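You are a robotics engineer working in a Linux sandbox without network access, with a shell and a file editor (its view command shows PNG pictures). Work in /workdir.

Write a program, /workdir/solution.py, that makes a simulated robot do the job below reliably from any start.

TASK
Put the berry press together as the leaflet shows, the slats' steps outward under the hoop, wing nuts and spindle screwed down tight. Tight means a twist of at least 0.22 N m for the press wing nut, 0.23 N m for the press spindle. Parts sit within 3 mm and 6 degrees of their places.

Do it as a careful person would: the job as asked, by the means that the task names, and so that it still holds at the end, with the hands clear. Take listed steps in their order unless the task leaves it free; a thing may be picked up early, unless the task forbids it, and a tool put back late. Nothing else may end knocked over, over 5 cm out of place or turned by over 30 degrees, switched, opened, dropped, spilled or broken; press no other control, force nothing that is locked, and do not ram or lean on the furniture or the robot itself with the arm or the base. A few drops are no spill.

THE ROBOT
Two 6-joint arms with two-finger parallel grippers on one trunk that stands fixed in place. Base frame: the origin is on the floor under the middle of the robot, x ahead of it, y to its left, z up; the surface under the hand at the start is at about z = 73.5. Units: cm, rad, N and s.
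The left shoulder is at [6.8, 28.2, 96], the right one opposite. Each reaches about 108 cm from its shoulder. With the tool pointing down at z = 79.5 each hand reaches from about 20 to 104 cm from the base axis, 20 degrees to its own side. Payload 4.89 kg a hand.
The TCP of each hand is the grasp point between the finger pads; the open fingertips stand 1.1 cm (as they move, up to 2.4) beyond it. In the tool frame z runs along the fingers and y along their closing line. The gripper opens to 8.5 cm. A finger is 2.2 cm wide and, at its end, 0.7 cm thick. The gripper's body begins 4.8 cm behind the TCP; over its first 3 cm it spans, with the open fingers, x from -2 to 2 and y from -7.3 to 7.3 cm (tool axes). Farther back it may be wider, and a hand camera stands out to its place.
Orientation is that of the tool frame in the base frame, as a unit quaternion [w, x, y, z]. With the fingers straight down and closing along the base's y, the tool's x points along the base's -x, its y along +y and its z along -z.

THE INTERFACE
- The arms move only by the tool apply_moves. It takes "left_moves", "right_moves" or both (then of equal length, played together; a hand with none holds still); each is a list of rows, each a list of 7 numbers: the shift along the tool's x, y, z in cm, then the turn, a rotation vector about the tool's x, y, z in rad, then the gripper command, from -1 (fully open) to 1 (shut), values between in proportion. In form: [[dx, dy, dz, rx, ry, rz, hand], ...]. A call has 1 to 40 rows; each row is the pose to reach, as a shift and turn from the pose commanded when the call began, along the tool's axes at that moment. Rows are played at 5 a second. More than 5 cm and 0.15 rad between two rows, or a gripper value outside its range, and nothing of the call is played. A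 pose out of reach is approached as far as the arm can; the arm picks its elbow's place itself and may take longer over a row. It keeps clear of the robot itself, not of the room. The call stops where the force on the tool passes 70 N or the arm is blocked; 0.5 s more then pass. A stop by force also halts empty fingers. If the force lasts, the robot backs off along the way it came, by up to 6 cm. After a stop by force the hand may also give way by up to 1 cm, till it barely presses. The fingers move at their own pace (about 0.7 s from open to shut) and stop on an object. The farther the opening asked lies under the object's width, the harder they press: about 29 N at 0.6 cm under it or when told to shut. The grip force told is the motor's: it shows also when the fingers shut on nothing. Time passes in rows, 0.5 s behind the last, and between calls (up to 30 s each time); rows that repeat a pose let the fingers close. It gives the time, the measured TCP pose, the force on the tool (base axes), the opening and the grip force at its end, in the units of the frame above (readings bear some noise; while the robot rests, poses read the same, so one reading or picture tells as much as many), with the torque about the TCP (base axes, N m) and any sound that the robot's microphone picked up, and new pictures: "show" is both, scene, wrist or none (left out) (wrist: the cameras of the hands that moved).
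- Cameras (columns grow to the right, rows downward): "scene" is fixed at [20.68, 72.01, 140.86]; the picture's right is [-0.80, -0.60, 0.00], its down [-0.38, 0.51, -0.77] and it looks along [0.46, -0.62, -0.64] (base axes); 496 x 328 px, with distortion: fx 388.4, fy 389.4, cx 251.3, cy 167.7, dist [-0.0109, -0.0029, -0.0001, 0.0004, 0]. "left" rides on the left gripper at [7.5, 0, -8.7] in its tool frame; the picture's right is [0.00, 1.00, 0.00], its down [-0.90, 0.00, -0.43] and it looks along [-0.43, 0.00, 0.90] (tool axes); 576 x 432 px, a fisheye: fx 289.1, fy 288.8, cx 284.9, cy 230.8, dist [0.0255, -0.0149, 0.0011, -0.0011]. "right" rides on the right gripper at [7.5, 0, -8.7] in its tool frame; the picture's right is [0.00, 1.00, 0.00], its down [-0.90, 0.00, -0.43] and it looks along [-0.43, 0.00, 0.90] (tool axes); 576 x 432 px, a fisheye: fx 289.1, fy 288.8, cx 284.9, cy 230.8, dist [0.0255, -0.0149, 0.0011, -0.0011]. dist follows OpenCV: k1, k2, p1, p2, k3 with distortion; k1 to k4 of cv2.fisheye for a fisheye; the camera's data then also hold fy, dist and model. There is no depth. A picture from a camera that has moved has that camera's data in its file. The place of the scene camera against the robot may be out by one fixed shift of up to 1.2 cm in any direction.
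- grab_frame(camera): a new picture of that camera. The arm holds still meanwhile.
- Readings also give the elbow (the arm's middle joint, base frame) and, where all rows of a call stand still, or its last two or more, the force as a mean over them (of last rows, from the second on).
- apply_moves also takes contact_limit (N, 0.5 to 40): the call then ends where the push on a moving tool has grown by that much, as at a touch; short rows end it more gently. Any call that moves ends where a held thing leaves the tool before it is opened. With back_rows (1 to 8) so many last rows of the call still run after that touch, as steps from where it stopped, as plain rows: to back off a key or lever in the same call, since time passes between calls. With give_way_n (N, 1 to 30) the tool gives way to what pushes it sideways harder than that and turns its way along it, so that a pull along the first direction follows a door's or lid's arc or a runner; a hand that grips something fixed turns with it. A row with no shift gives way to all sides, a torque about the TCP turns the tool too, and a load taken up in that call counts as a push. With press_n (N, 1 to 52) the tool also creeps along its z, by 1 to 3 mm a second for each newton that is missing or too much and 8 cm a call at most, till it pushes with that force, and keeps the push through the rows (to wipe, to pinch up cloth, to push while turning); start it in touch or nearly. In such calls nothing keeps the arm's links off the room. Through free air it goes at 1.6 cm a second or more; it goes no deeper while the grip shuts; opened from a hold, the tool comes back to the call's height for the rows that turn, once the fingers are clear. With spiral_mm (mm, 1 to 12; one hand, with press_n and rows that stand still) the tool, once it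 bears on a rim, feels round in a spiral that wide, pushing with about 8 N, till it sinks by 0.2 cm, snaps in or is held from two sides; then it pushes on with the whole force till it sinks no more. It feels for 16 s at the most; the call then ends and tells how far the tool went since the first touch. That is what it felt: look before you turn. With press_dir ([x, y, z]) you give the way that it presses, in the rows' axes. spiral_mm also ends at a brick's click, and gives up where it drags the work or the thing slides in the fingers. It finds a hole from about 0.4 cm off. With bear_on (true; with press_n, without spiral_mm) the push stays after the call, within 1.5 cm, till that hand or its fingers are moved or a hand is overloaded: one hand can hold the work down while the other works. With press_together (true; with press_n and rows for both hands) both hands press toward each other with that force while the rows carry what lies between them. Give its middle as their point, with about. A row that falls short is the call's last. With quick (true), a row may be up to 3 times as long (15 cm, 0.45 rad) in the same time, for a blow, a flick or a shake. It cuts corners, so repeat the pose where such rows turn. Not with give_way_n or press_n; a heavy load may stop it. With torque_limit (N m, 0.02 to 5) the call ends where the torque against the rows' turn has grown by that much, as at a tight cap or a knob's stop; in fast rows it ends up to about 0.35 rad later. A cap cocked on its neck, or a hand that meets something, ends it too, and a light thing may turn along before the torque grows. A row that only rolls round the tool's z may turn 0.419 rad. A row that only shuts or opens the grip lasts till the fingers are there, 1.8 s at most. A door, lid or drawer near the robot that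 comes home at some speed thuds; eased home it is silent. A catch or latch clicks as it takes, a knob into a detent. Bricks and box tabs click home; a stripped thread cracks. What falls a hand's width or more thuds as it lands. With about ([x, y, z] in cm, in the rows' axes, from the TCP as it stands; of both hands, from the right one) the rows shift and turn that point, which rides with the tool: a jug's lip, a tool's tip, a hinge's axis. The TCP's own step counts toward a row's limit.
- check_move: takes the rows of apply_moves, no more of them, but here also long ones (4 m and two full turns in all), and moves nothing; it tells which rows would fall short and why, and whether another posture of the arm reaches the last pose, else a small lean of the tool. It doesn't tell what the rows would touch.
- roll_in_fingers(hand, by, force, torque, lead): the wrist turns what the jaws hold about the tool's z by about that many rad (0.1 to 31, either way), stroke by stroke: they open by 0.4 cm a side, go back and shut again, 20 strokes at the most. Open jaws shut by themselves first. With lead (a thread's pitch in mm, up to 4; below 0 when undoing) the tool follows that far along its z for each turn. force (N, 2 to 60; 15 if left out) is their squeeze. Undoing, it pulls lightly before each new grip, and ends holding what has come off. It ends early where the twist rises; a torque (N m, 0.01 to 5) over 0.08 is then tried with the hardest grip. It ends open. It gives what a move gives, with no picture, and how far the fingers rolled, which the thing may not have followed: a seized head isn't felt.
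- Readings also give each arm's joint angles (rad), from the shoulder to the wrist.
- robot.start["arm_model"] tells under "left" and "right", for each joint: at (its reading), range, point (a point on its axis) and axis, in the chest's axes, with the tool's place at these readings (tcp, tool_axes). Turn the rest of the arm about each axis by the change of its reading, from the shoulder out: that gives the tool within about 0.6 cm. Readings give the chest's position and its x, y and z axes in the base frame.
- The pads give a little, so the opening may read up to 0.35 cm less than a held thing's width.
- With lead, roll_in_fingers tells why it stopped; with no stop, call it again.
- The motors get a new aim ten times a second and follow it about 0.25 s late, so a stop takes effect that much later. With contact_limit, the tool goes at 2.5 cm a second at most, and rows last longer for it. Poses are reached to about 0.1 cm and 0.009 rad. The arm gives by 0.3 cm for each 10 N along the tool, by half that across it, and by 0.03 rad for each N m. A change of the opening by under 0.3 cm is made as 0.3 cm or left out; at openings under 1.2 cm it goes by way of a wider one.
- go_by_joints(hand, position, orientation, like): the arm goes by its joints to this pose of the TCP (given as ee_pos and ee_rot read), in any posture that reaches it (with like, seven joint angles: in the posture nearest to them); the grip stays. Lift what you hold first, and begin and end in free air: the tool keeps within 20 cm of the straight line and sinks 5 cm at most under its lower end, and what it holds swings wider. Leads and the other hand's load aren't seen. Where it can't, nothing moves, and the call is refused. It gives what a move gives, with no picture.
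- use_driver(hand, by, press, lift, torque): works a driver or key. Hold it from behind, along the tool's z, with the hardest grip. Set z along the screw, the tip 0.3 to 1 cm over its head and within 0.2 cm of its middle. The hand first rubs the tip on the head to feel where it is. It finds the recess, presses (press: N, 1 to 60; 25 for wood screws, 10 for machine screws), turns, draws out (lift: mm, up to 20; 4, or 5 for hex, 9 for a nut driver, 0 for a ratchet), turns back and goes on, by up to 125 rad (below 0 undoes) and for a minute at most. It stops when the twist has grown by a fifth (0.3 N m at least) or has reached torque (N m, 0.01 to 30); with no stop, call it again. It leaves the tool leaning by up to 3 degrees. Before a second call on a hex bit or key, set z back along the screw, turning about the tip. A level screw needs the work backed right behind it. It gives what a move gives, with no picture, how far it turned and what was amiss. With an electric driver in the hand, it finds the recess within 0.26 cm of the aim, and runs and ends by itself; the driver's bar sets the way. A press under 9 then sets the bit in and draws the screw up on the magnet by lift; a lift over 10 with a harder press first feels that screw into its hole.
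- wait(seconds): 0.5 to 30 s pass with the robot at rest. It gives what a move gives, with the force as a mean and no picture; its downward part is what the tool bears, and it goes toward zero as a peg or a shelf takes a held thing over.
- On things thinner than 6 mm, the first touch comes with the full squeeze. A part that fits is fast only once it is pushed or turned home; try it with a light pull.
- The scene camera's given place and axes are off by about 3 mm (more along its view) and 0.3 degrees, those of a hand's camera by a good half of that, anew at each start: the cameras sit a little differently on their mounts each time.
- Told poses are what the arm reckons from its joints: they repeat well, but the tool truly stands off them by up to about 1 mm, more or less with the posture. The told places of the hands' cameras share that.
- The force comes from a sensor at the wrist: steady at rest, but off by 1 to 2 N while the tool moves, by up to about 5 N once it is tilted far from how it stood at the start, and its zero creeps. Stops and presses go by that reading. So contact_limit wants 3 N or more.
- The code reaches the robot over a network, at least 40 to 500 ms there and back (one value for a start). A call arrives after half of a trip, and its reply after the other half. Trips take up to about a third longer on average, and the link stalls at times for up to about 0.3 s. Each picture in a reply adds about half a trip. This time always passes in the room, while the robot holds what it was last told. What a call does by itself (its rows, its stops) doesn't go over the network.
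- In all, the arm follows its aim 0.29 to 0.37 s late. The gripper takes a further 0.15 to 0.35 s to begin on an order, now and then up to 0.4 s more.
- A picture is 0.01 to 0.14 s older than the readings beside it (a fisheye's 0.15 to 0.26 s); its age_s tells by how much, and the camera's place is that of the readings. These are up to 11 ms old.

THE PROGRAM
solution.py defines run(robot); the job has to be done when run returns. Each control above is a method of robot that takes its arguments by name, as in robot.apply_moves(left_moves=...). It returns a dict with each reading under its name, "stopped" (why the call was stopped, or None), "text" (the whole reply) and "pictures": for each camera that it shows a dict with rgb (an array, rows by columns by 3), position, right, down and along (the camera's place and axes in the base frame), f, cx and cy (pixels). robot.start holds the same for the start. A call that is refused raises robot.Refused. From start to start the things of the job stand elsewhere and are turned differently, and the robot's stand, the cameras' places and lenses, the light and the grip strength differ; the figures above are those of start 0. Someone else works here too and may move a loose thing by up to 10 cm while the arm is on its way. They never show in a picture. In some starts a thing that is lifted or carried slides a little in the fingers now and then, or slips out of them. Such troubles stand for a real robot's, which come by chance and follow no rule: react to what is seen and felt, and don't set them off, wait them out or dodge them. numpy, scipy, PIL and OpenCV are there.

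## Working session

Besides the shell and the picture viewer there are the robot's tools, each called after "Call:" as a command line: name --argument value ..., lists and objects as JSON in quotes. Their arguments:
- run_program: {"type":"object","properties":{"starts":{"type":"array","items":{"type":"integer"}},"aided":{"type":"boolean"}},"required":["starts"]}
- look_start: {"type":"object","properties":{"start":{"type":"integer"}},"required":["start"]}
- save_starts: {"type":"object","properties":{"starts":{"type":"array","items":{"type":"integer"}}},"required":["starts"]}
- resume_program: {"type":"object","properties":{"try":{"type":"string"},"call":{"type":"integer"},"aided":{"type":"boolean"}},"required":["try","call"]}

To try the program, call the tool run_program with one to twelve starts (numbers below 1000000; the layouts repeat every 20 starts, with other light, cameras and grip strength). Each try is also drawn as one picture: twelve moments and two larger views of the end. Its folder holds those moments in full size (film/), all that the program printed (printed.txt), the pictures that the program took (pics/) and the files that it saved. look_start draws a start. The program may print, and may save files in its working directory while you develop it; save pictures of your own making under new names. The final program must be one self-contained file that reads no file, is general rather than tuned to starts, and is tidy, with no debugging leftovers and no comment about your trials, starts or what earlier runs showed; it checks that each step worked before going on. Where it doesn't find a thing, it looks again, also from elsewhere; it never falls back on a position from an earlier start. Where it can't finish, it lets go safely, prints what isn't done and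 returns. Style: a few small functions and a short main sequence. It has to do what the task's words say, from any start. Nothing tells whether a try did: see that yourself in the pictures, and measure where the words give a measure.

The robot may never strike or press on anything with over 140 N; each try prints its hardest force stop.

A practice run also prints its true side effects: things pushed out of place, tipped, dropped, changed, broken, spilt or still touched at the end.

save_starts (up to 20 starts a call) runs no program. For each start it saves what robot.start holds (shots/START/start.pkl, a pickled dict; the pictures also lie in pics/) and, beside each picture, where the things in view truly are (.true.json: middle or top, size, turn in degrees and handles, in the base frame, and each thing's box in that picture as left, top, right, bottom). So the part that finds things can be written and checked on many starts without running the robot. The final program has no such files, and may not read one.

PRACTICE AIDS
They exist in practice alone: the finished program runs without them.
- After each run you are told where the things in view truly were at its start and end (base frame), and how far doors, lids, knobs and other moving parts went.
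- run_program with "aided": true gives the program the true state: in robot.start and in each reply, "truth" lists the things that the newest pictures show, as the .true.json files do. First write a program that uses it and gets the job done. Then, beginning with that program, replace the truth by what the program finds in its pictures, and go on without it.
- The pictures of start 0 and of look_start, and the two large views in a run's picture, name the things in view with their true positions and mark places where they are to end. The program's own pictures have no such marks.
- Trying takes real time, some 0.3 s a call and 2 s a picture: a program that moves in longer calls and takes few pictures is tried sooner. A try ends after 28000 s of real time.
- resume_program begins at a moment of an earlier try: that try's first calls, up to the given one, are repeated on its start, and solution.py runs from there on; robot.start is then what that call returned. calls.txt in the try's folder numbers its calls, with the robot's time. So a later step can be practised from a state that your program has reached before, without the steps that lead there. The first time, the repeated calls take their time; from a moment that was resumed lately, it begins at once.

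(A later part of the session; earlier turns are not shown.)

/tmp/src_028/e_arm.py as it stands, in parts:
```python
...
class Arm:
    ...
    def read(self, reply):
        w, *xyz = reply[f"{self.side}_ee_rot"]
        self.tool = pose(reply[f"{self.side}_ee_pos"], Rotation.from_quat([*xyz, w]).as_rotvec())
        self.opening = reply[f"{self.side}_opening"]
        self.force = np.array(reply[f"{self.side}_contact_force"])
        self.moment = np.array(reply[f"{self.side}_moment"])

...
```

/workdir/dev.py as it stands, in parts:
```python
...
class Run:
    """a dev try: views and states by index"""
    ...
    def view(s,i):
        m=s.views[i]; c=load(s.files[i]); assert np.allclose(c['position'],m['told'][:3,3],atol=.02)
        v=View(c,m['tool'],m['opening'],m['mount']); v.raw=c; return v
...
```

View /workdir/runs/036_start6/film.png

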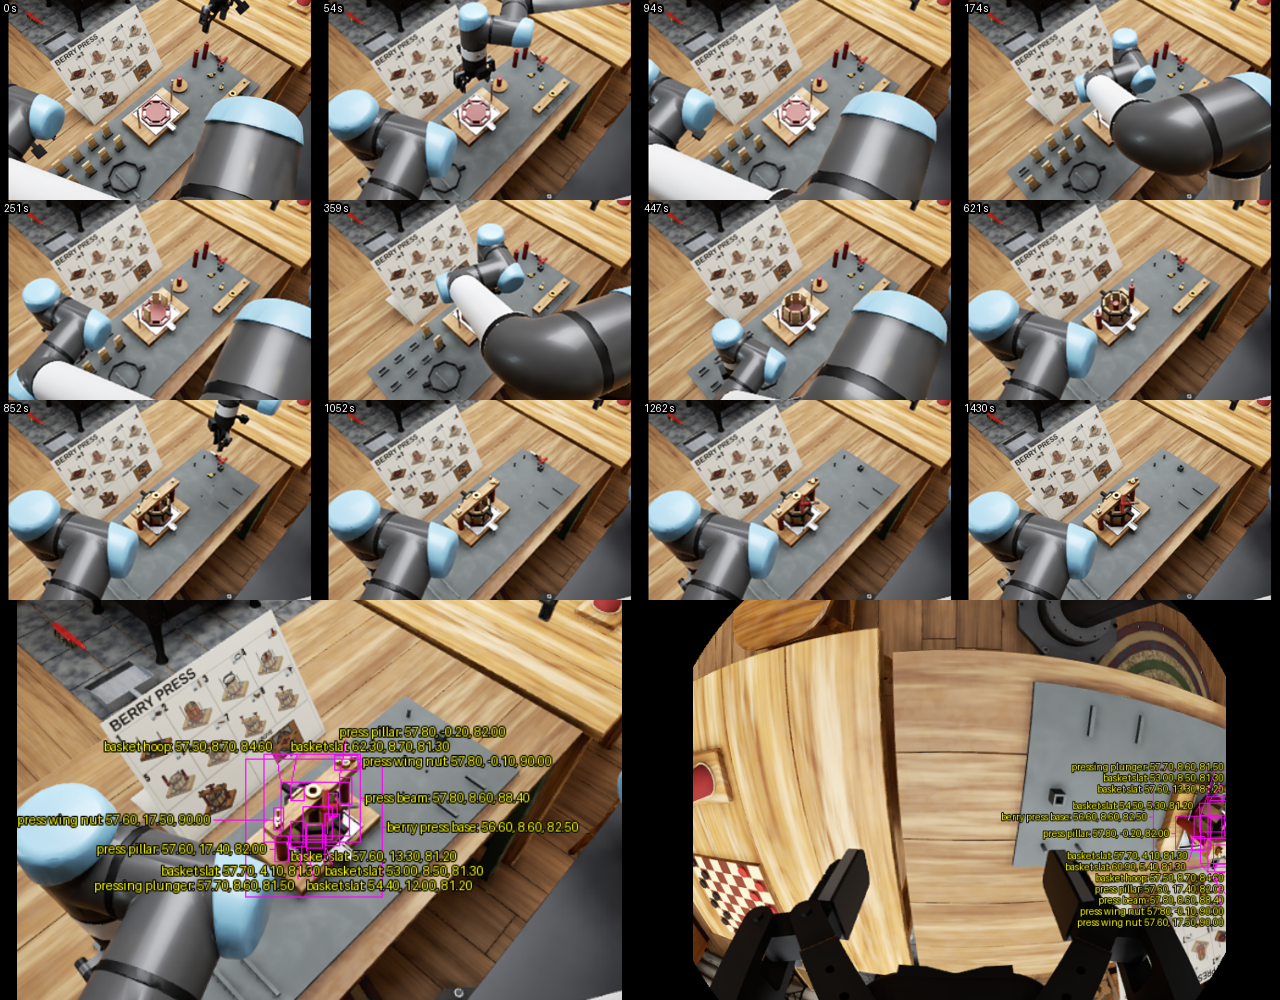

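```bash
cd /workdir && sed -n 306,329p runs/036_start6/log.txt | cut -c1-220; grep -E "^c(50[3-9]|51[0-9]) " runs/036_start6/calls_log.txt | cut -c1-220
cat > /tmp/t.py <<'E'
exec(open('dev.py').read())
R=Run('runs/036_start6')
ims=[np.clip(R.view(i).rgb,0,255).astype(np.uint8) for i in (110,111,112,113,114,115)]
from PIL import Image
Image.fromarray(np.vstack([np.hstack(ims[:3]),np.hstack(ims[3:])])).save('/tmp/a.png')
E
python3 - < /tmp/t.py
```

```text
c496 v108 base [-0.13 -0.1 0.]d[0. 0. 0.4] 0.70
c496 v108 placed 14 wing nut [0.01 -0.03 0.03] 0.03 0.62 0.93
c496 v108 PLAN spindle 16.52 False left [-0.39 -1.51 5.82]r[-104.3 51.6 -180.] 2.50
c498 v108 TEXT ['left hand out of reach, approached as far as the arm can: row 31 (row 31: the arm would meet the other arm; short by 2.0 cm and 0.052 rad)']
c501 v110 sight spindle left [63.9 -34.29 76.05]r[88.8 -1.9 -95.1] [0.07 -0.19 -0.08]d[1.9 1.3 -0.1] 0.64
c504 v110 gripped [0. -0.11 0.01]d[-0.4 -0.1 -0.3] 2.56 [-1.3 4.9 -1.3]
c506 v111 slip? [0.04 -0.03 -0.11]d[0.1 2. -0.] 0.58
c506 v111 held [-0.01 -0.02 -0.01]d[0. -0. -0.] 0.54 2.56
c506 v111 set down spindle 3.25 [57.7 8.62 86.76]r[-89.4 0. 0.]
c507 v111 TEXT ['left hand out of reach, approached as far as the arm can: row 3 (row 3: the arm would meet the other arm; short by 0.9 cm and 0.0 rad)']
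c508 v112 slip? [0.08 -0.02 -0.07]d[0.1 1.6 -0.1] 0.61
c508 v112 held [0. -0.01 0.]d[0. 0. -0.] 0.57 2.56
c508 v112 base [0.11 -0.21 -0.]d[0. -0. -0.1] 0.67
c508 v112 miss [-6.03 42.67 0.35]d[130.9 0.7 -119.7] lag [0. 0. 0.]d[0. 0. 0.]
c510 v113 base [0. 0.17 0.]d[-0. -0. 0.1] 0.63
c510 v113 miss [0.17 0.2 -0.03]d[0. -0.1 -0.2] lag [-0.15 -0.03 0.04]d[-0. 0.1 0.3]
c512 v113 lowered [-0.17 -0.01 2.16]d[-0. 0.1 0.2] [-1.5 5.3 -2.8] [-0.51 -0.29 -0.52]
c513 v113 lowered [-0.12 -0.09 1.81]d[-0. 0.1 0.2] [-1.4 5.2 -3.2] [-0.51 -0.31 -0.54]
c514 v113 lowered [-0.07 -0.03 1.54]d[-0. -0. 0.1] [-1.6 5.5 -2.4] [-0.52 -0.25 -0.55]
c516 v113 PLAN spindle -0.05 True left [0. 0. 8.84]r[0. 0. 180.] 1.60
c520 v115 sight spindle left [57.26 8.97 87.08]r[91.2 -6.9 8.4] [-0.44 0.35 0.32]d[6.8 8.5 0.9] 0.00
c520 v115 TROUBLE the spindle is not where it was
c526 v118 base [-0.13 0.06 -0.]d[0. 0. -0.] 0.74
c526 v118 placed 8 hoop [-0.15 0.09 -0.12] 0.51 0.41 0.74
c503 t1065.9 apply_moves left n10 {'contact_limit': 6} p[57.97, -34.68, 77.23] q-2.36 f[-1.6, 5.3, -1.6] m[-0.51, -0.3, -0.57] o4.28 g0.1 
c504 t1067.8 apply_moves left n3 {} p[57.96, -34.69, 77.24] q-2.36 f[-1.3, 4.9, -1.3] m[-0.52, -0.3, -0.57] o2.56 g31.2 
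c505 t1070.4 apply_moves left n9 {'contact_limit': 7} p[57.94, -34.62, 80.78] q-2.36 f[-1.6, 5.2, -2.9] m[-0.49, -0.31, -0.57] o2.56 g31.2 
c507 t1072.3 apply_moves left n31 {} p[57.91, -34.54, 91.19] q-2.361 f[-1.7, 5.1, -3.0] m[-0.48, -0.33, -0.58] o2.56 g30.4 
c509 t1078.7 apply_moves left n26 {} p[55.94, 8.76, 96.19] q0.119 f[-1.0, 5.8, -2.4] m[-0.55, -0.18, -0.6] o2.52 g30.5 
c511 t1079.8 apply_moves left n1 {} p[55.93, 8.89, 95.85] q0.117 f[-1.6, 5.6, -2.7] m[-0.53, -0.28, -0.57] o2.52 g30.5 
c512 t1082.6 apply_moves left n10 {'contact_limit': 4} p[55.94, 8.95, 94.72] q0.115 f[-1.5, 5.3, -2.8] m[-0.51, -0.29, -0.52] o2.52 g31.0 
c513 t1083.9 apply_moves left n15 {'contact_limit': 3} p[55.99, 8.87, 94.37] q0.117 f[-1.4, 5.2, -3.2] m[-0.51, -0.31, -0.54] o2.52 g30.5 stopped in row 3 (left hand): the force on the tool changed by as much
c514 t1085.1 apply_moves left n14 {'contact_limit': 4} p[56.02, 8.93, 94.09] q0.113 f[-1.6, 5.5, -2.4] m[-0.52, -0.25, -0.55] o2.52 g30.4 stopped in row 3 (left hand): the force on the tool changed by as much
c515 t1086.8 apply_moves left n3 {} p[56.01, 8.94, 94.12] q0.113 f[-2.0, 6.4, -2.1] m[-0.58, -0.35, -0.59] o3.4 g0.4 
c516 t1088.6 apply_moves left n5 {} p[52.51, 9.73, 96.92] q0.126 f[-1.9, 5.9, -0.9] m[-0.54, -0.27, -0.6] o3.4 g0.1 
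c517 t1092.9 apply_moves left n17 {} p[57.6, 8.61, 103.94] q-1.201 f[0.4, 0.5, 0.8] m[-0.07, 0.05, 0.0] o3.4 g0.1 
c519 t1094.4 apply_moves left n3 {} p[57.6, 8.6, 98.96] q-1.199 f[0.7, 0.6, 0.6] m[-0.08, 0.1, 0.01] o3.4 g0.1 
```

View /tmp/a.png

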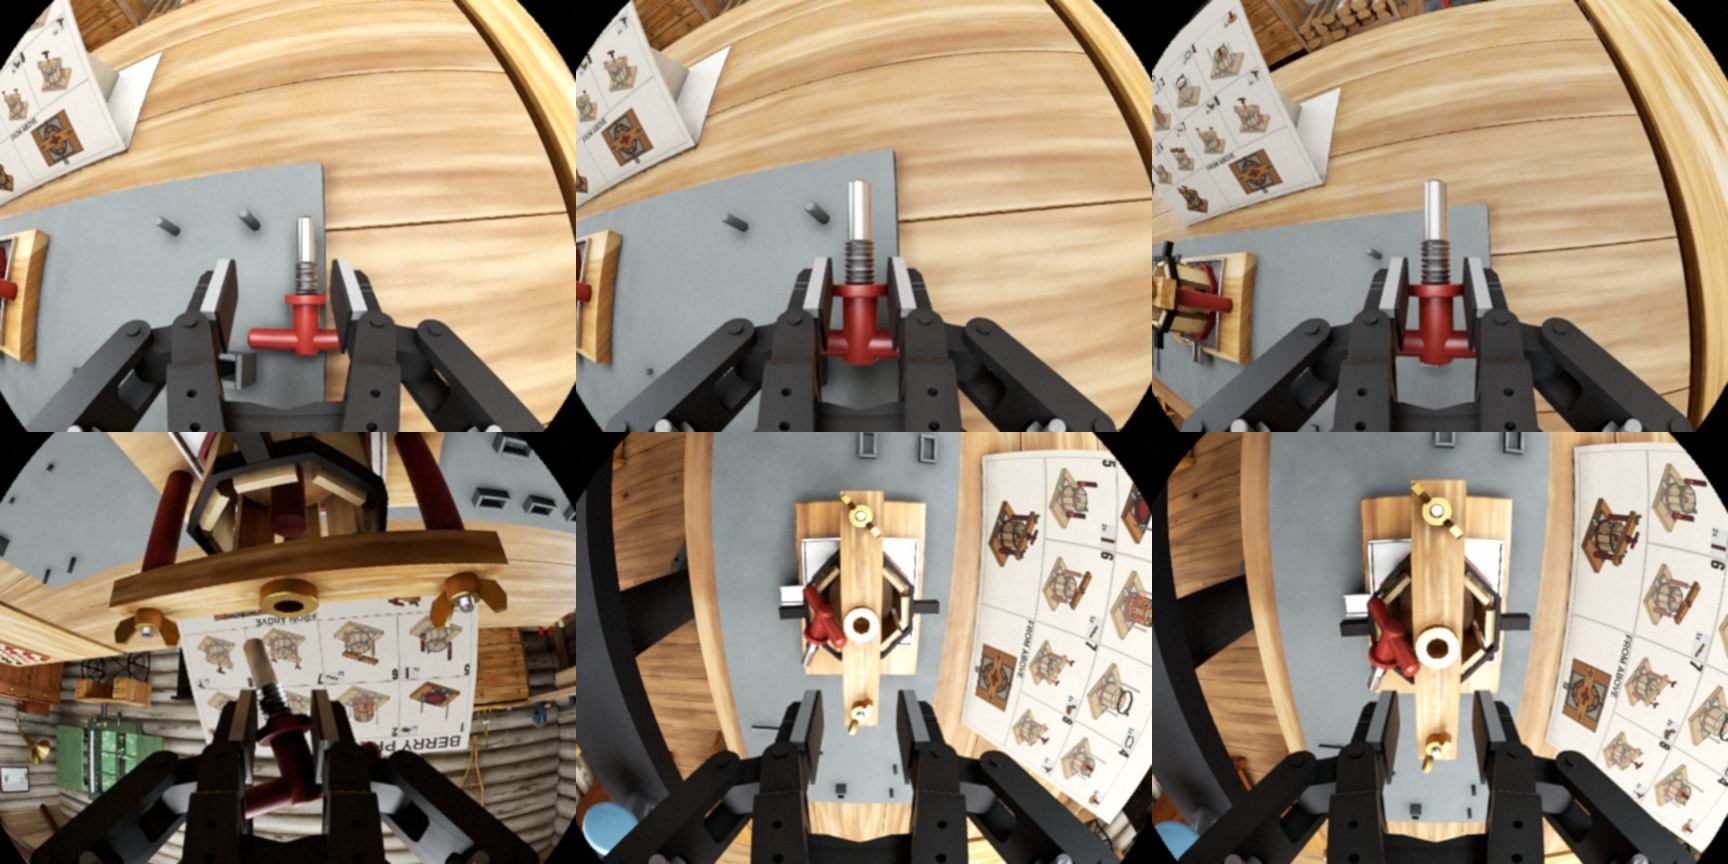

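```bash
cd /workdir && grep -E "^c(57[4-9]|58[0-3]) " runs/036_start19/calls_log.txt | cut -c1-220; for s in 6 19 7 9; do echo == $s; grep -E "TEXT" runs/036_start$s/log.txt | cut -c1-200; done; for s in 19 7 9; do echo == $s;  grep -E "stroke|twist" runs/036_start$s/log.txt | awk '{printf "%s %s %s %s %s %s| ", $1,$3,$4,$6,$7,$8} END {print ""}' | sed 's/stroke //g'; done
```

```text
c574 t1286.7 apply_moves right n8 {'torque_limit': 0.12} p[72.01, -9.92, 94.31] q1.571 f[-6.8, -8.5, 1.3] m[-0.22, 0.09, 0.1] o1.61 g43.0 
c575 t1290.0 apply_moves right n3 {} p[72.0, -9.92, 94.31] q1.574 f[0.6, 0.1, 0.0] m[-0.01, 0.11, 0.02] o8.03 g0.1 
c576 t1291.1 apply_moves right n1 {} p[72.53, -9.7, 94.32] q1.578 f[-0.3, -0.2, 0.2] m[0.02, -0.04, 0.01] o8.03 g0.0 
c577 t1293.6 apply_moves right n8 {} p[72.51, -9.71, 94.28] q-1.569 f[-0.1, 0.1, 0.4] m[-0.01, 0.01, 0.02] o8.03 g0.0 
c578 t1295.8 apply_moves right n3 {} p[72.29, -9.85, 94.39] q-1.567 f[-9.3, -3.6, 4.4] m[-0.22, 0.13, 0.02] o1.61 g42.8 
c579 t1303.5 apply_moves right n22 {'torque_limit': 0.12} p[72.21, -9.55, 94.13] q1.562 f[-8.1, 4.8, 2.5] m[0.05, 0.29, 0.05] o1.61 g43.1 
c580 t1306.8 apply_moves right n3 {} p[71.95, -9.53, 94.04] q1.571 f[0.4, 0.6, 0.3] m[-0.09, 0.07, 0.01] o8.07 g0.0 
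c581 t1307.9 apply_moves right n1 {} p[72.8, -10.21, 94.05] q1.567 f[-0.3, 1.5, 0.2] m[-0.21, -0.03, 0.02] o8.07 g0.0 
c582 t1310.9 apply_moves right n9 {} p[72.27, -9.84, 99.21] q2.096 f[-0.5, 0.5, -0.7] m[-0.06, -0.05, 0.02] o8.47 g0.0 
== 6
c392 v101 TEXT ['stopped in row 17 (left hand): the torque grew by the amount asked; the commanded pose is now the measured one']
c479 v107 TEXT ['stopped in row 15 (right hand): the torque grew by the amount asked; the commanded pose is now the measured one']
c498 v108 TEXT ['left hand out of reach, approached as far as the arm can: row 31 (row 31: the arm would meet the other arm; short by 2.0 cm and 0.052 rad)']
c507 v111 TEXT ['left hand out of reach, approached as far as the arm can: row 3 (row 3: the arm would meet the other arm; short by 0.9 cm and 0.0 rad)']
== 19
c414 v103 TEXT ['stopped in row 14 (right hand): the torque grew by the amount asked; the commanded pose is now the measured one']
c505 v109 TEXT ['stopped in row 15 (right hand): the torque grew by the amount asked; the commanded pose is now the measured one']
c621 v128 TEXT ['stopped in row 15 (left hand): the torque grew by the amount asked; the commanded pose is now the measured one']
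== 7
c184 v63 TEXT ['heard: thud', 'stopped in row 11 (left hand): the held thing left the tool; the commanded pose is now the measured one']
c219 v76 TEXT ['stopped in row 3 (left hand): the held thing left the tool; the commanded pose is now the measured one']
c389 v147 TEXT ['stopped in row 9 (right hand): the held thing left the tool; the commanded pose is now the measured one']
c591 v206 TEXT ['stopped in row 5 (right hand): the held thing left the tool; the commanded pose is now the measured one']
c706 v226 TEXT ['stopped in row 19 (right hand): the torque grew by the amount asked; the commanded pose is now the measured one']
c727 v230 TEXT ['stopped in row 4 (right hand): the held thing left the tool; the commanded pose is now the measured one']
c821 v244 TEXT ['stopped in row 18 (right hand): the torque grew by the amount asked; the commanded pose is now the measured one']
c927 v263 TEXT ['stopped in row 18 (right hand): the torque grew by the amount asked; the commanded pose is now the measured one']
== 9
c188 v62 TEXT ['stopped in row 9 (left hand): the held thing left the tool; the commanded pose is now the measured one']
c377 v117 TEXT ['stopped in row 9 (right hand): the held thing left the tool; the commanded pose is now the measured one']
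c535 v153 TEXT ['stopped in row 18 (right hand): the torque grew by the amount asked; the commanded pose is now the measured one']
c593 v153 TEXT ['stopped in row 18 (right hand): the torque grew by the amount asked; the commanded pose is now the measured one']
c663 v159 TEXT ['stopped in row 16 (right hand): the torque grew by the amount asked; the commanded pose is now the measured one']
c721 v159 TEXT ['stopped in row 12 (right hand): the torque grew by the amount asked; the commanded pose is now the measured one']
c800 v167 TEXT ['stopped in row 18 (left hand): the torque grew by the amount asked; the commanded pose is now the measured one']
== 19
c359 0.71 [-0.5 0.6 2.4]| c364 0.65 [-1.6 -3. 0.9]| c369 0.58 [0.2 0. 0.2]| c374 0.52 [1.7 -0.7 2.]| c379 0.46 [-0.6 -0.4 0.2]| c384 0.40 [0. 3. 0.]| c389 0.33 [0.4 -0.1 0.7]| c394 0.27 [-1.4 -3.3 1.1]| c399 0.21 [2.2 2.8 -0.3]| c404 0.15 [-5.7 0.5 0.7]| c409 0.10 [-1.1 6.2 -0.4]| c415 twist 0.08 1.80  | c416 twist 0.13 1.80  | c417 twist 0.16 1.80  | c418 twist 0.17 1.80  | c419 twist 0.17 1.80  | c420 twist 0.15 1.76  | c421 twist 0.09 1.76  | c422 twist 0.04 1.76  | c423 twist 0.01 1.72  | c424 twist -0.03 1.67  | c425 twist 0.16 1.67  | c426 twist 0.24 1.65  | c427 twist 0.22 1.67  | c428 twist 0.33 1.67  | c429 twist 0.32 1.67  | c430 twist 0.41 1.67  | c450 0.73 [-2. -2.3 3.2]| c455 0.67 [1.2 -4.2 -0.2]| c460 0.61 [-1. 3. -1.4]| c465 0.55 [0.9 -2.2 -0.6]| c470 0.48 [-1.9 -2.3 0.1]| c475 0.42 [0.5 3.4 0.3]| c480 0.36 [-0.4 -1.5 -0.4]| c485 0.30 [1.7 -3.4 -0.6]| c490 0.23 [0. -1.2 0.2]| c495 0.17 [-1.7 4. 0.9]| c500 0.11 [-1.4 -3.7 1.4]| c506 twist 0.13 1.80  | c507 twist 0.21 1.80  | c508 twist 0.19 1.80  | c509 twist 0.20 1.80  | c510 twist 0.13 1.80  | c511 twist 0.11 1.76  | c512 twist 0.07 1.76  | c513 twist 0.04 1.76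  | c514 twist -0.02 1.72  | c515 twist 0.02 1.67  | c516 twist 0.18 1.67  | c517 twist 0.25 1.67  | c518 twist 0.29 1.67  | c519 twist 0.36 1.67  | c549 2.21 [1.1 -1.8 3.7]| c554 1.91 [7.3 2.1 1.3]| c559 1.61 [3.5 -0.6 2.4]| c564 1.31 [4.5 -5.8 1.8]| c569 1.01 [1.1 -11.1 2.3]| c574 0.71 [-7.1 -9. 1.3]| c579 0.41 [-8. 4.7 2.1]| c611 0.74 [-0.3 -1. 5.1]| c616 0.44 [3.4 -1.5 2.5]| c622 twist 0.15 1.56  | c623 twist 0.20 1.56  | c624 twist 0.24 1.56  | c625 twist 0.29 1.56  | c626 twist 0.33 1.56  | c627 twist 0.36 1.56  | 
== 7
c651 0.70 [0.3 -0.2 3.1]| c656 0.64 [1.1 -2.9 1.2]| c661 0.58 [0.4 0.5 0.3]| c666 0.52 [-2.4 1. -0.2]| c671 0.45 [-2.7 -0.2 0.6]| c676 0.39 [0.1 -0.4 0.2]| c681 0.33 [-0.3 0.5 0.]| c686 0.27 [-1.1 -0.4 0.]| c691 0.20 [-0.4 0.1 0.]| c696 0.14 [-3.4 0.1 0.3]| c701 0.10 [2.2 2.8 0.4]| c707 twist 0.15 1.69  | c708 twist 0.22 1.69  | c709 twist 0.20 1.73  | c710 twist 0.27 1.73  | c711 twist 0.27 1.73  | c712 twist 0.32 1.73  | c713 twist 0.33 1.73  | c714 twist 0.42 1.76  | c766 0.76 [1.9 3.2 2.7]| c771 0.70 [0.3 0. 0.7]| c776 0.63 [3.4 -0.1 0.7]| c781 0.57 [-2.1 -2.9 0.9]| c786 0.51 [0.2 0.4 -0.1]| c791 0.45 [-2. -2.7 0.8]| c796 0.38 [0.2 0.1 -0.4]| c801 0.32 [-1.7 -2.9 -0.1]| c806 0.26 [-0.4 0.1 0.]| c811 0.20 [0.3 -0.1 0.3]| c816 0.13 [0.2 -0.1 0.4]| c822 twist 0.15 1.69  | c823 twist 0.20 1.69  | c824 twist 0.19 1.73  | c825 twist 0.20 1.73  | c826 twist 0.26 1.73  | c827 twist 0.31 1.73  | c828 twist 0.34 1.73  | c829 twist 0.39 1.76  | c860 2.23 [0.4 2.4 1.8]| c865 1.93 [5.4 -1. 0.1]| c870 1.63 [6.6 1.3 1.4]| c875 1.33 [8.1 5.6 0.6]| c880 1.03 [8. 8.8 1.]| c912 1.13 [9. 9.5 3.2]| c917 0.83 [9. 5.5 3.6]| c922 0.53 [8.6 0.4 2.4]| c928 twist 0.15 1.58  | c929 twist 0.22 1.58  | c930 twist 0.26 1.58  | c931 twist 0.26 1.66  | c932 twist 0.34 1.66  | c933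 twist 0.40 1.66  | 
== 9
c495 0.61 [-0.7 2.7 2.1]| c500 0.55 [-1. 4.7 0.1]| c505 0.48 [-0.3 8.7 1.4]| c510 0.42 [0.6 12.1 -0.3]| c515 0.36 [2.8 2.3 0.4]| c520 0.30 [0.5 -12.2 1.4]| c525 0.23 [-1.1 -8.3 0.6]| c530 0.17 [2.1 9.9 -0.1]| c536 twist 0.02 1.68  | c537 twist 0.04 1.68  | c538 twist 0.02 1.68  | c539 twist 0.04 1.68  | c540 twist 0.04 1.68  | c541 twist 0.05 1.68  | c542 twist 0.06 1.68  | c543 twist 0.06 1.68  | c544 twist 0.07 1.68  | c545 twist 0.08 1.68  | c546 twist 0.07 1.68  | c547 twist 0.06 1.68  | c548 twist 0.08 1.68  | c549 twist 0.08 1.68  | c550 twist 0.07 1.68  | c551 twist 0.06 1.68  | c552 twist 0.07 1.68  | c553 twist 0.06 1.68  | c554 twist 0.07 1.68  | c555 twist 0.08 1.68  | c556 twist 0.04 1.68  | c557 twist 0.05 1.68  | c558 twist 0.06 1.68  | c559 twist 0.06 1.68  | c560 twist 0.07 1.68  | c561 twist 0.05 1.68  | c562 twist 0.06 1.68  | c563 twist 0.02 1.68  | c564 twist 0.03 1.68  | c565 twist 0.02 1.68  | c566 twist 0.05 1.68  | c567 twist 0.05 1.68  | c568 twist 0.05 1.68  | c569 twist 0.02 1.68  | c570 twist 0.04 1.68  | c571 twist 0.03 1.68  | c572 twist 0.04 1.68  | c573 twist 0.07 1.68  | c574 twist 0.05 1.68  | c575 twist 0.05 1.68  | c576 twist 0.05 1.68  | c577 twist -0.01 1.68  | c578 twist 0.03 1.68  | c578 0.11 [4.3 1.7 -0.2]| c583 0.10 [-2.7 -9.1 3.2]| c588 0.10 [-3.9 -8. 0.7]| c594 twist 0.20 1.68  | c595 twist 0.23 1.68  | c596 twist 0.24 1.68  | c597 twist 0.33 1.68  | c598 twist 0.35 1.68  | c618 0.70 [-0.3 -4. 2.8]| c623 0.64 [-0.7 -4.5 0.8]| c628 0.58 [0.8 -6.2 0.6]| c633 0.51 [-0.1 -8.5 0.8]| c638 0.45 [0.1 -7.7 0.8]| c643 0.39 [2.1 -6. -0.1]| c648 0.33 [0.9 -0.3 -0.2]| c653 0.26 [-1.4 8.9 1.1]| c658 0.20 [4.7 6.2 1.2]| c664 twist 0.01 1.75  | c665 twist 0.01 1.75  | c666 twist 0.02 1.75  | c667 twist 0.02 1.75  | c668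 twist -0.01 1.75  | c669 twist 0.01 1.75  | c670 twist 0.00 1.75  | c671 twist 0.01 1.75  | c672 twist 0.02 1.75  | c673 twist 0.02 1.75  | c674 twist 0.04 1.75  | c675 twist 0.05 1.75  | c676 twist 0.03 1.75  | c677 twist 0.04 1.75  | c678 twist 0.03 1.75  | c679 twist 0.04 1.75  | c680 twist 0.04 1.75  | c681 twist 0.03 1.68  | c682 twist 0.05 1.68  | c683 twist 0.03 1.68  | c684 twist 0.03 1.68  | c685 twist 0.02 1.68  | c686 twist 0.04 1.68  | c687 twist 0.02 1.68  | c688 twist 0.02 1.68  | c689 twist 0.04 1.68  | c690 twist 0.02 1.68  | c691 twist 0.02 1.68  | c692 twist 0.02 1.68  | c693 twist 0.02 1.68  | c694 twist 0.01 1.68  | c695 twist 0.04 1.68  | c696 twist 0.01 1.68  | c697 twist -0.01 1.68  | c698 twist 0.01 1.68  | c699 twist -0.01 1.68  | c700 twist -0.01 1.68  | c701 twist 0.03 1.68  | c702 twist 0.00 1.68  | c703 twist 0.01 1.68  | c704 twist 0.00 1.68  | c705 twist 0.02 1.68  | c706 twist 0.03 1.68  | c707 twist 0.01 1.68  | c708 twist 0.00 1.68  | c709 twist 0.00 1.68  | c710 twist 0.00 1.68  | c711 twist 0.00 1.68  | c711 0.14 [-2.8 -9.8 0.2]| c716 0.10 [-4.5 -9.3 1.3]| c722 twist 0.13 1.68  | c723 twist 0.18 1.68  | c724 twist 0.23 1.68  | c725 twist 0.28 1.68  | c726 twist 0.30 1.68  | c727 twist 0.34 1.72  | c728 twist 0.36 1.72  | c760 2.21 [0.9 -0.5 3.9]| c765 1.91 [-2.1 2.3 0.2]| c770 1.61 [0.8 0.1 2.2]| c775 1.31 [1.6 2.5 2.8]| c780 1.01 [-0.4 -0.4 0.8]| c785 0.71 [-2.6 -2.5 2.]| c790 0.41 [1.5 1.8 1.4]| c795 0.11 [-0.5 0.5 3.]| c801 twist 0.20 1.55  | c802 twist 0.24 1.55  | c803 twist 0.27 1.55  | c804 twist 0.30 1.55  | c805 twist 0.34 1.55  | c806 twist 0.39 1.55  | 
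```

```bash
cd /workdir && grep -nE "PLAN|TROUBLE|set down|strays| at " runs/036_start7/log.txt | cut -c1-170; echo; grep -nE -B7 "TROUBLE" runs/036_start9/log.txt | cut -c1-170
```

```text
13:c40 v18 PLAN slat 0.41 True left [-0.1 0. 8.4]r[0. 0. 180.] 2.80
28:c60 v24 PLAN slat 0.37 True left [-0.1 0. 8.4]r[0. 0. 180.] 2.80
43:c79 v30 PLAN slat 0.67 True left [0. 0. 8.15]r[-90. 0. 180.] 1.10
58:c98 v36 PLAN slat 0.35 True left [-0. 0. 8.15]r[90. 0. 180.] 1.10
73:c117 v42 PLAN slat 0.36 True left [-0. 0. 8.15]r[90. 0. 180.] 1.10
88:c136 v48 PLAN slat 0.36 True left [0. 0. 8.15]r[-90. 0. 180.] 1.10
103:c155 v54 PLAN slat 0.47 True left [-0. 0. 8.15]r[90. 0. 180.] 1.10
118:c174 v60 PLAN slat 0.46 True left [0. 0. 8.15]r[-90. 0. 180.] 1.10
124:c184 v63 TROUBLE the slat slipped out of the fingers
142:c207 v72 strays slat [0.54, 0.54, 0.47, 0.44, 0.4, 0.37]
143:c207 v72 at slat [-2.49 23.84 1.18]r[-177.8 82.4 -92.] 0.54
145:c207 v72 PLAN slat 33.83 False left [-1.5 0. 1.5]r[0. 90. 0.] 2.80
147:c212 v74 PLAN slat 15.10 False left [-0.97 -0. 7.45]r[180. 40.1 180.] 2.80
151:c219 v76 TROUBLE the fingers missed the slat
169:c242 v85 strays slat [0.71, 0.7, 0.64, 0.64, 0.5, 0.38]
170:c242 v85 at slat [-3.35 15.42 0.48]r[-75.2 -86. -13.2] 0.61
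172:c242 v85 PLAN slat 27.55 False left [0.97 0. 7.45]r[0. 40.1 180.] 2.80
174:c247 v87 PLAN slat 34.06 False left [-1.5 0. 1.5]r[0. 90. 0.] 2.80
176:c251 v89 PLAN slat 17.06 False left [-0.97 -0. 7.45]r[180. 40.1 180.] 2.80
178:c255 v91 PLAN slat 34.39 False left [1.5 0. 1.5]r[-180. 90. 0.] 2.80
180:c259 v93 PLAN slat 17.01 False left [-0.97 -0. 7.45]r[180. 40.1 180.] 2.80
182:c263 v95 PLAN slat 17.99 False left [0.97 0. 7.45]r[0. 40.1 180.] 2.80
184:c267 v97 TROUBLE no hand gets a good hold of the slat
202:c288 v106 strays slat [0.69, 0.67, 0.65, 0.65, 0.47, 0.38]
203:c288 v106 at slat [-3.33 15.51 0.37]r[-82.1 -81.4 -6.1] 0.59
205:c288 v106 PLAN slat 37.04 False left [0.97 0. 7.45]r[0. 40.1 180.] 2.80
207:c293 v108 PLAN slat 34.04 False left [-1.5 0. 1.5]r[0. 90. 0.] 2.80
209:c297 v110 PLAN slat 17.29 False left [-0.97 -0. 7.45]r[180. 40.1 180.] 2.80
211:c301 v112 PLAN slat 33.99 False left [-1.5 0. 1.5]r[0. 90. 0.] 2.80
213:c305 v114 PLAN slat 17.19 False left [-0.97 -0. 7.45]r[180. 40.1 180.] 2.80
215:c309 v116 PLAN slat 34.25 False left [1.5 0. 1.5]r[-180. 90. 0.] 2.80
217:c313 v118 TROUBLE no hand gets a good hold of the slat
235:c334 v127 strays slat [0.66, 0.65, 0.65, 0.6, 0.45, 0.43]
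236:c334 v127 at slat [-3.33 15.38 0.53]r[-72.8 -86. -15.8] 0.56
238:c334 v127 PLAN slat 27.90 False left [0.97 0. 7.45]r[0. 40.1 180.] 2.80
240:c339 v129 PLAN slat 34.30 False left [1.5 0. 1.5]r[-180. 90. 0.] 2.80
242:c343 v131 PLAN slat 18.77 False left [0.97 0. 7.45]r[0. 40.1 180.] 2.80
247:c352 v134 set down slat 1.61 [57.47 -11.57 74.19]r[135.1 0. 0.]
249:c356 v134 PLAN slat 0.44 True right [-0. 0. 8.15]r[90. 0. 180.] 1.10
251:c361 v136 TROUBLE the slat is not where it was
269:c381 v145 strays slat [0.75, 0.75, 0.75, 0.67, 0.67, 0.38]
270:c381 v145 at slat [-9.44 -14.98 0.57]r[-142.6 86. 87.9] 0.75
272:c381 v145 PLAN slat 14.46 False right [-0.97 -0. 7.45]r[180. 40.1 180.] 2.80
276:c389 v147 TROUBLE the slat slipped out of the fingers
294:c411 v156 strays slat [0.73, 0.73, 0.73, 0.66, 0.66, 0.61]
295:c411 v156 at slat [-10.04 -14.07 0.53]r[-151. 86.2 76.7] 0.73
297:c411 v156 PLAN slat 14.40 False right [-0.97 -0. 7.45]r[180. 40.1 180.] 2.80
302:c420 v159 set down slat 1.59 [57.45 4.43 74.19]r[45.1 0. 0.]
304:c424 v159 PLAN slat 0.48 True left [-0. 0. 8.15]r[90. 0. 180.] 1.10
319:c444 v165 PLAN hoop 0.55 True left [6.9 -0. 2.6]r[180. 0. 180.] 1.20
351:c481 v171 PLAN plunger -0.19 True right [0. 0. 6.52]r[0. 0. 180.] 2.10
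366:c501 v177 PLAN pillar 0.56 True right [0. 0. 9.72]r[0. 0. 180.] 2.15
381:c520 v183 PLAN pillar 0.61 True right [0. 0. 9.72]r[0. 0. 180.] 2.15
396:c539 v189 PLAN beam -0.20 True right [0. 0. 2.55]r[0. 0. 180.] 3.40
411:c557 v194 TROUBLE the beam does not go all the way down
412:c557 v194 set down beam 0.05 [57.45 4.43 74.19]r[-89.9 0. 0.]
421:c581 v203 PLAN beam -0.06 True right [0. 0. 2.55]r[0. 0. 180.] 3.40
427:c591 v206 TROUBLE the beam slipped out of the fingers
435:c613 v215 PLAN beam -0.05 True left [0. 0. 2.55]r[0. 0. 180.] 3.40
450:c633 v221 PLAN wing nut 1.33 True right [0. 0. 2.78]r[0. 0. 180.] 1.80
485:c717 v227 PLAN wing nut 1.45 True right [0. 0. 2.78]r[0. 0. 180.] 1.80
491:c727 v230 TROUBLE the wing nut slipped out of the fingers
497:c749 v239 PLAN wing nut 1.45 True right [0. 0. 2.78]r[0. 0. 180.] 1.80
532:c832 v245 PLAN spindle 16.45 False right [0.39 1.51 5.82]r[75.7 51.6 180.] 2.50
537:c841 v248 set down spindle 3.14 [72.41 -3.57 86.69]r[135.4 0. -0.]
546:c850 v250 PLAN spindle -0.09 True left [0. 0. 8.84]r[0. 0. 180.] 1.60
555:c882 v252 TROUBLE row 1 steps farther than a row can; nothing moved
559:c903 v261 strays spindle [0.49, 0.22]
560:c903 v261 at spindle [-0.03 0.01 11.62]r[68.9 -0.4 0.2] 0.49
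562:c903 v261 PLAN spindle -0.06 True right [0. 0. 8.84]r[0. 0. 180.] 1.60

117-c176 v59 lowered [0.01 0.11 -0.03]d[0.1 0.1 -0.] [-1.1 -1. 7.9] [-0.09 0.07 0.02]
118-c179 v60 base [0.02 0.02 -0.]d[-0. 0. -0.] 0.70
119-c179 v60 placed 6 slat [0.01 0.06 0.06] 0.10 0.68 1.00
120-c179 v60 PLAN slat 0.45 True left [0. 0. 8.15]r[-90. 0. 180.] 1.10
121-c184 v62 sight slat left [58. 11.22 74.26]r[179.7 -0.1 -0.1] [0.01 -0.1 0.]d[0. 0.3 0.9] 0.54
122-c187 v62 gripped [-0. -0.01 -0.03]d[-0.4 0.3 0.] 1.09 [-0.4 -0.3 0.4]
123-c188 v62 TEXT ['stopped in row 9 (left hand): the held thing left the tool; the commanded pose is now the measured one']
124:c188 v62 TROUBLE the slat slipped out of the fingers
--
153-c223 v75 miss [0.29 0.06 -12.34]d[-1.8 0.1 1.] lag [0. 0. 0.]d[0.4 0.2 -1.3]
154-c225 v76 base [-0.04 -0.05 0.]d[0. -0. -0.2] 0.73
155-c225 v76 miss [0.05 -0.18 0.04]d[-0.3 -0.4 0.8] lag [-0.02 0.09 -0.04]d[0.3 0.4 -1.]
156-c227 v76 lowered [-0.07 0.08 0.94]d[0.1 0.2 -0.8] [0.6 -0.2 3.2] [0.02 -0.1 0.01]
157-c228 v76 lowered [-0.02 0.12 0.51]d[0.2 0.3 -0.8] [1.2 -0.4 1.4] [-0.01 -0.08 0.01]
158-c229 v76 lowered [-0. -0.03 0.52]d[-0.1 -0.1 -0.3] [0.8 -0.4 0.8] [0.06 -0.03 0.]
159-c230 v76 lowered [-0.01 0.04 0.52]d[0.3 0.1 0.1] [0.5 -0.8 0.9] [0.12 -0.09 -0.01]
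160:c230 v76 TROUBLE the slat does not go all the way down
--
269-c366 v114 lowered [0.12 0.05 0.14]d[0.2 -0.3 -0.2] [0. 0.1 1.3] [-0.06 -0.03 0.]
270-c369 v115 base [0.03 0.01 0.]d[0. -0. -0.1] 0.66
271-c369 v115 placed 11 pillar [0.06 0.04 0.05] 0.18 0.86 1.00
272-c369 v115 PLAN beam -0.31 True right [0. 0. 2.55]r[0. 0. 180.] 3.40
273-c373 v117 sight beam right [43.62 -49.1 74.45]r[97. -4.6 -1.1] [0.02 -0.08 -0.08]d[-0.1 -1.1 -0.2] 0.87
274-c376 v117 gripped [-0.01 -0.03 0.12]d[-0.2 0.1 0.] 3.40 [-1.6 -1. 2.8]
275-c377 v117 TEXT ['stopped in row 9 (right hand): the held thing left the tool; the commanded pose is now the measured one']
276:c377 v117 TROUBLE the beam slipped out of the fingers
--
293-c412 v131 base [-0. -0.03 -0.]d[0. -0. 0.] 0.68
294-c412 v131 miss [-0.02 -0.04 -0.06]d[-0.3 0. 0.2] lag [0.02 -0.01 0.05]d[0.3 -0. -0.2]
295-c414 v131 lowered [0.05 -0.04 3.68]d[-0.1 -0.1 -0.3] [-0.7 0.3 0.8] [-0.05 -0.04 -0.01]
296-c416 v131 lowered [-0.03 0.07 3.06]d[-0.1 -0.1 0.3] [0. 0.1 -0.5] [0. 0.02 -0.02]
297-c417 v131 lowered [-0.03 0.07 2.1]d[-0.1 -0.1 0.1] [-0.8 0.2 2.3] [0.02 -0.02 0.01]
298-c418 v131 lowered [-0.03 0.07 2.1]d[-0.1 0.1 0.1] [-0.8 -0.1 1.7] [-0.07 -0.08 -0.02]
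299-c419 v131 lowered [-0.03 0.07 2.1]d[-0.1 0.1 0.1] [0. 0.2 0.9] [0.08 -0.03 0.]
300:c419 v131 TROUBLE the beam does not go all the way down
```

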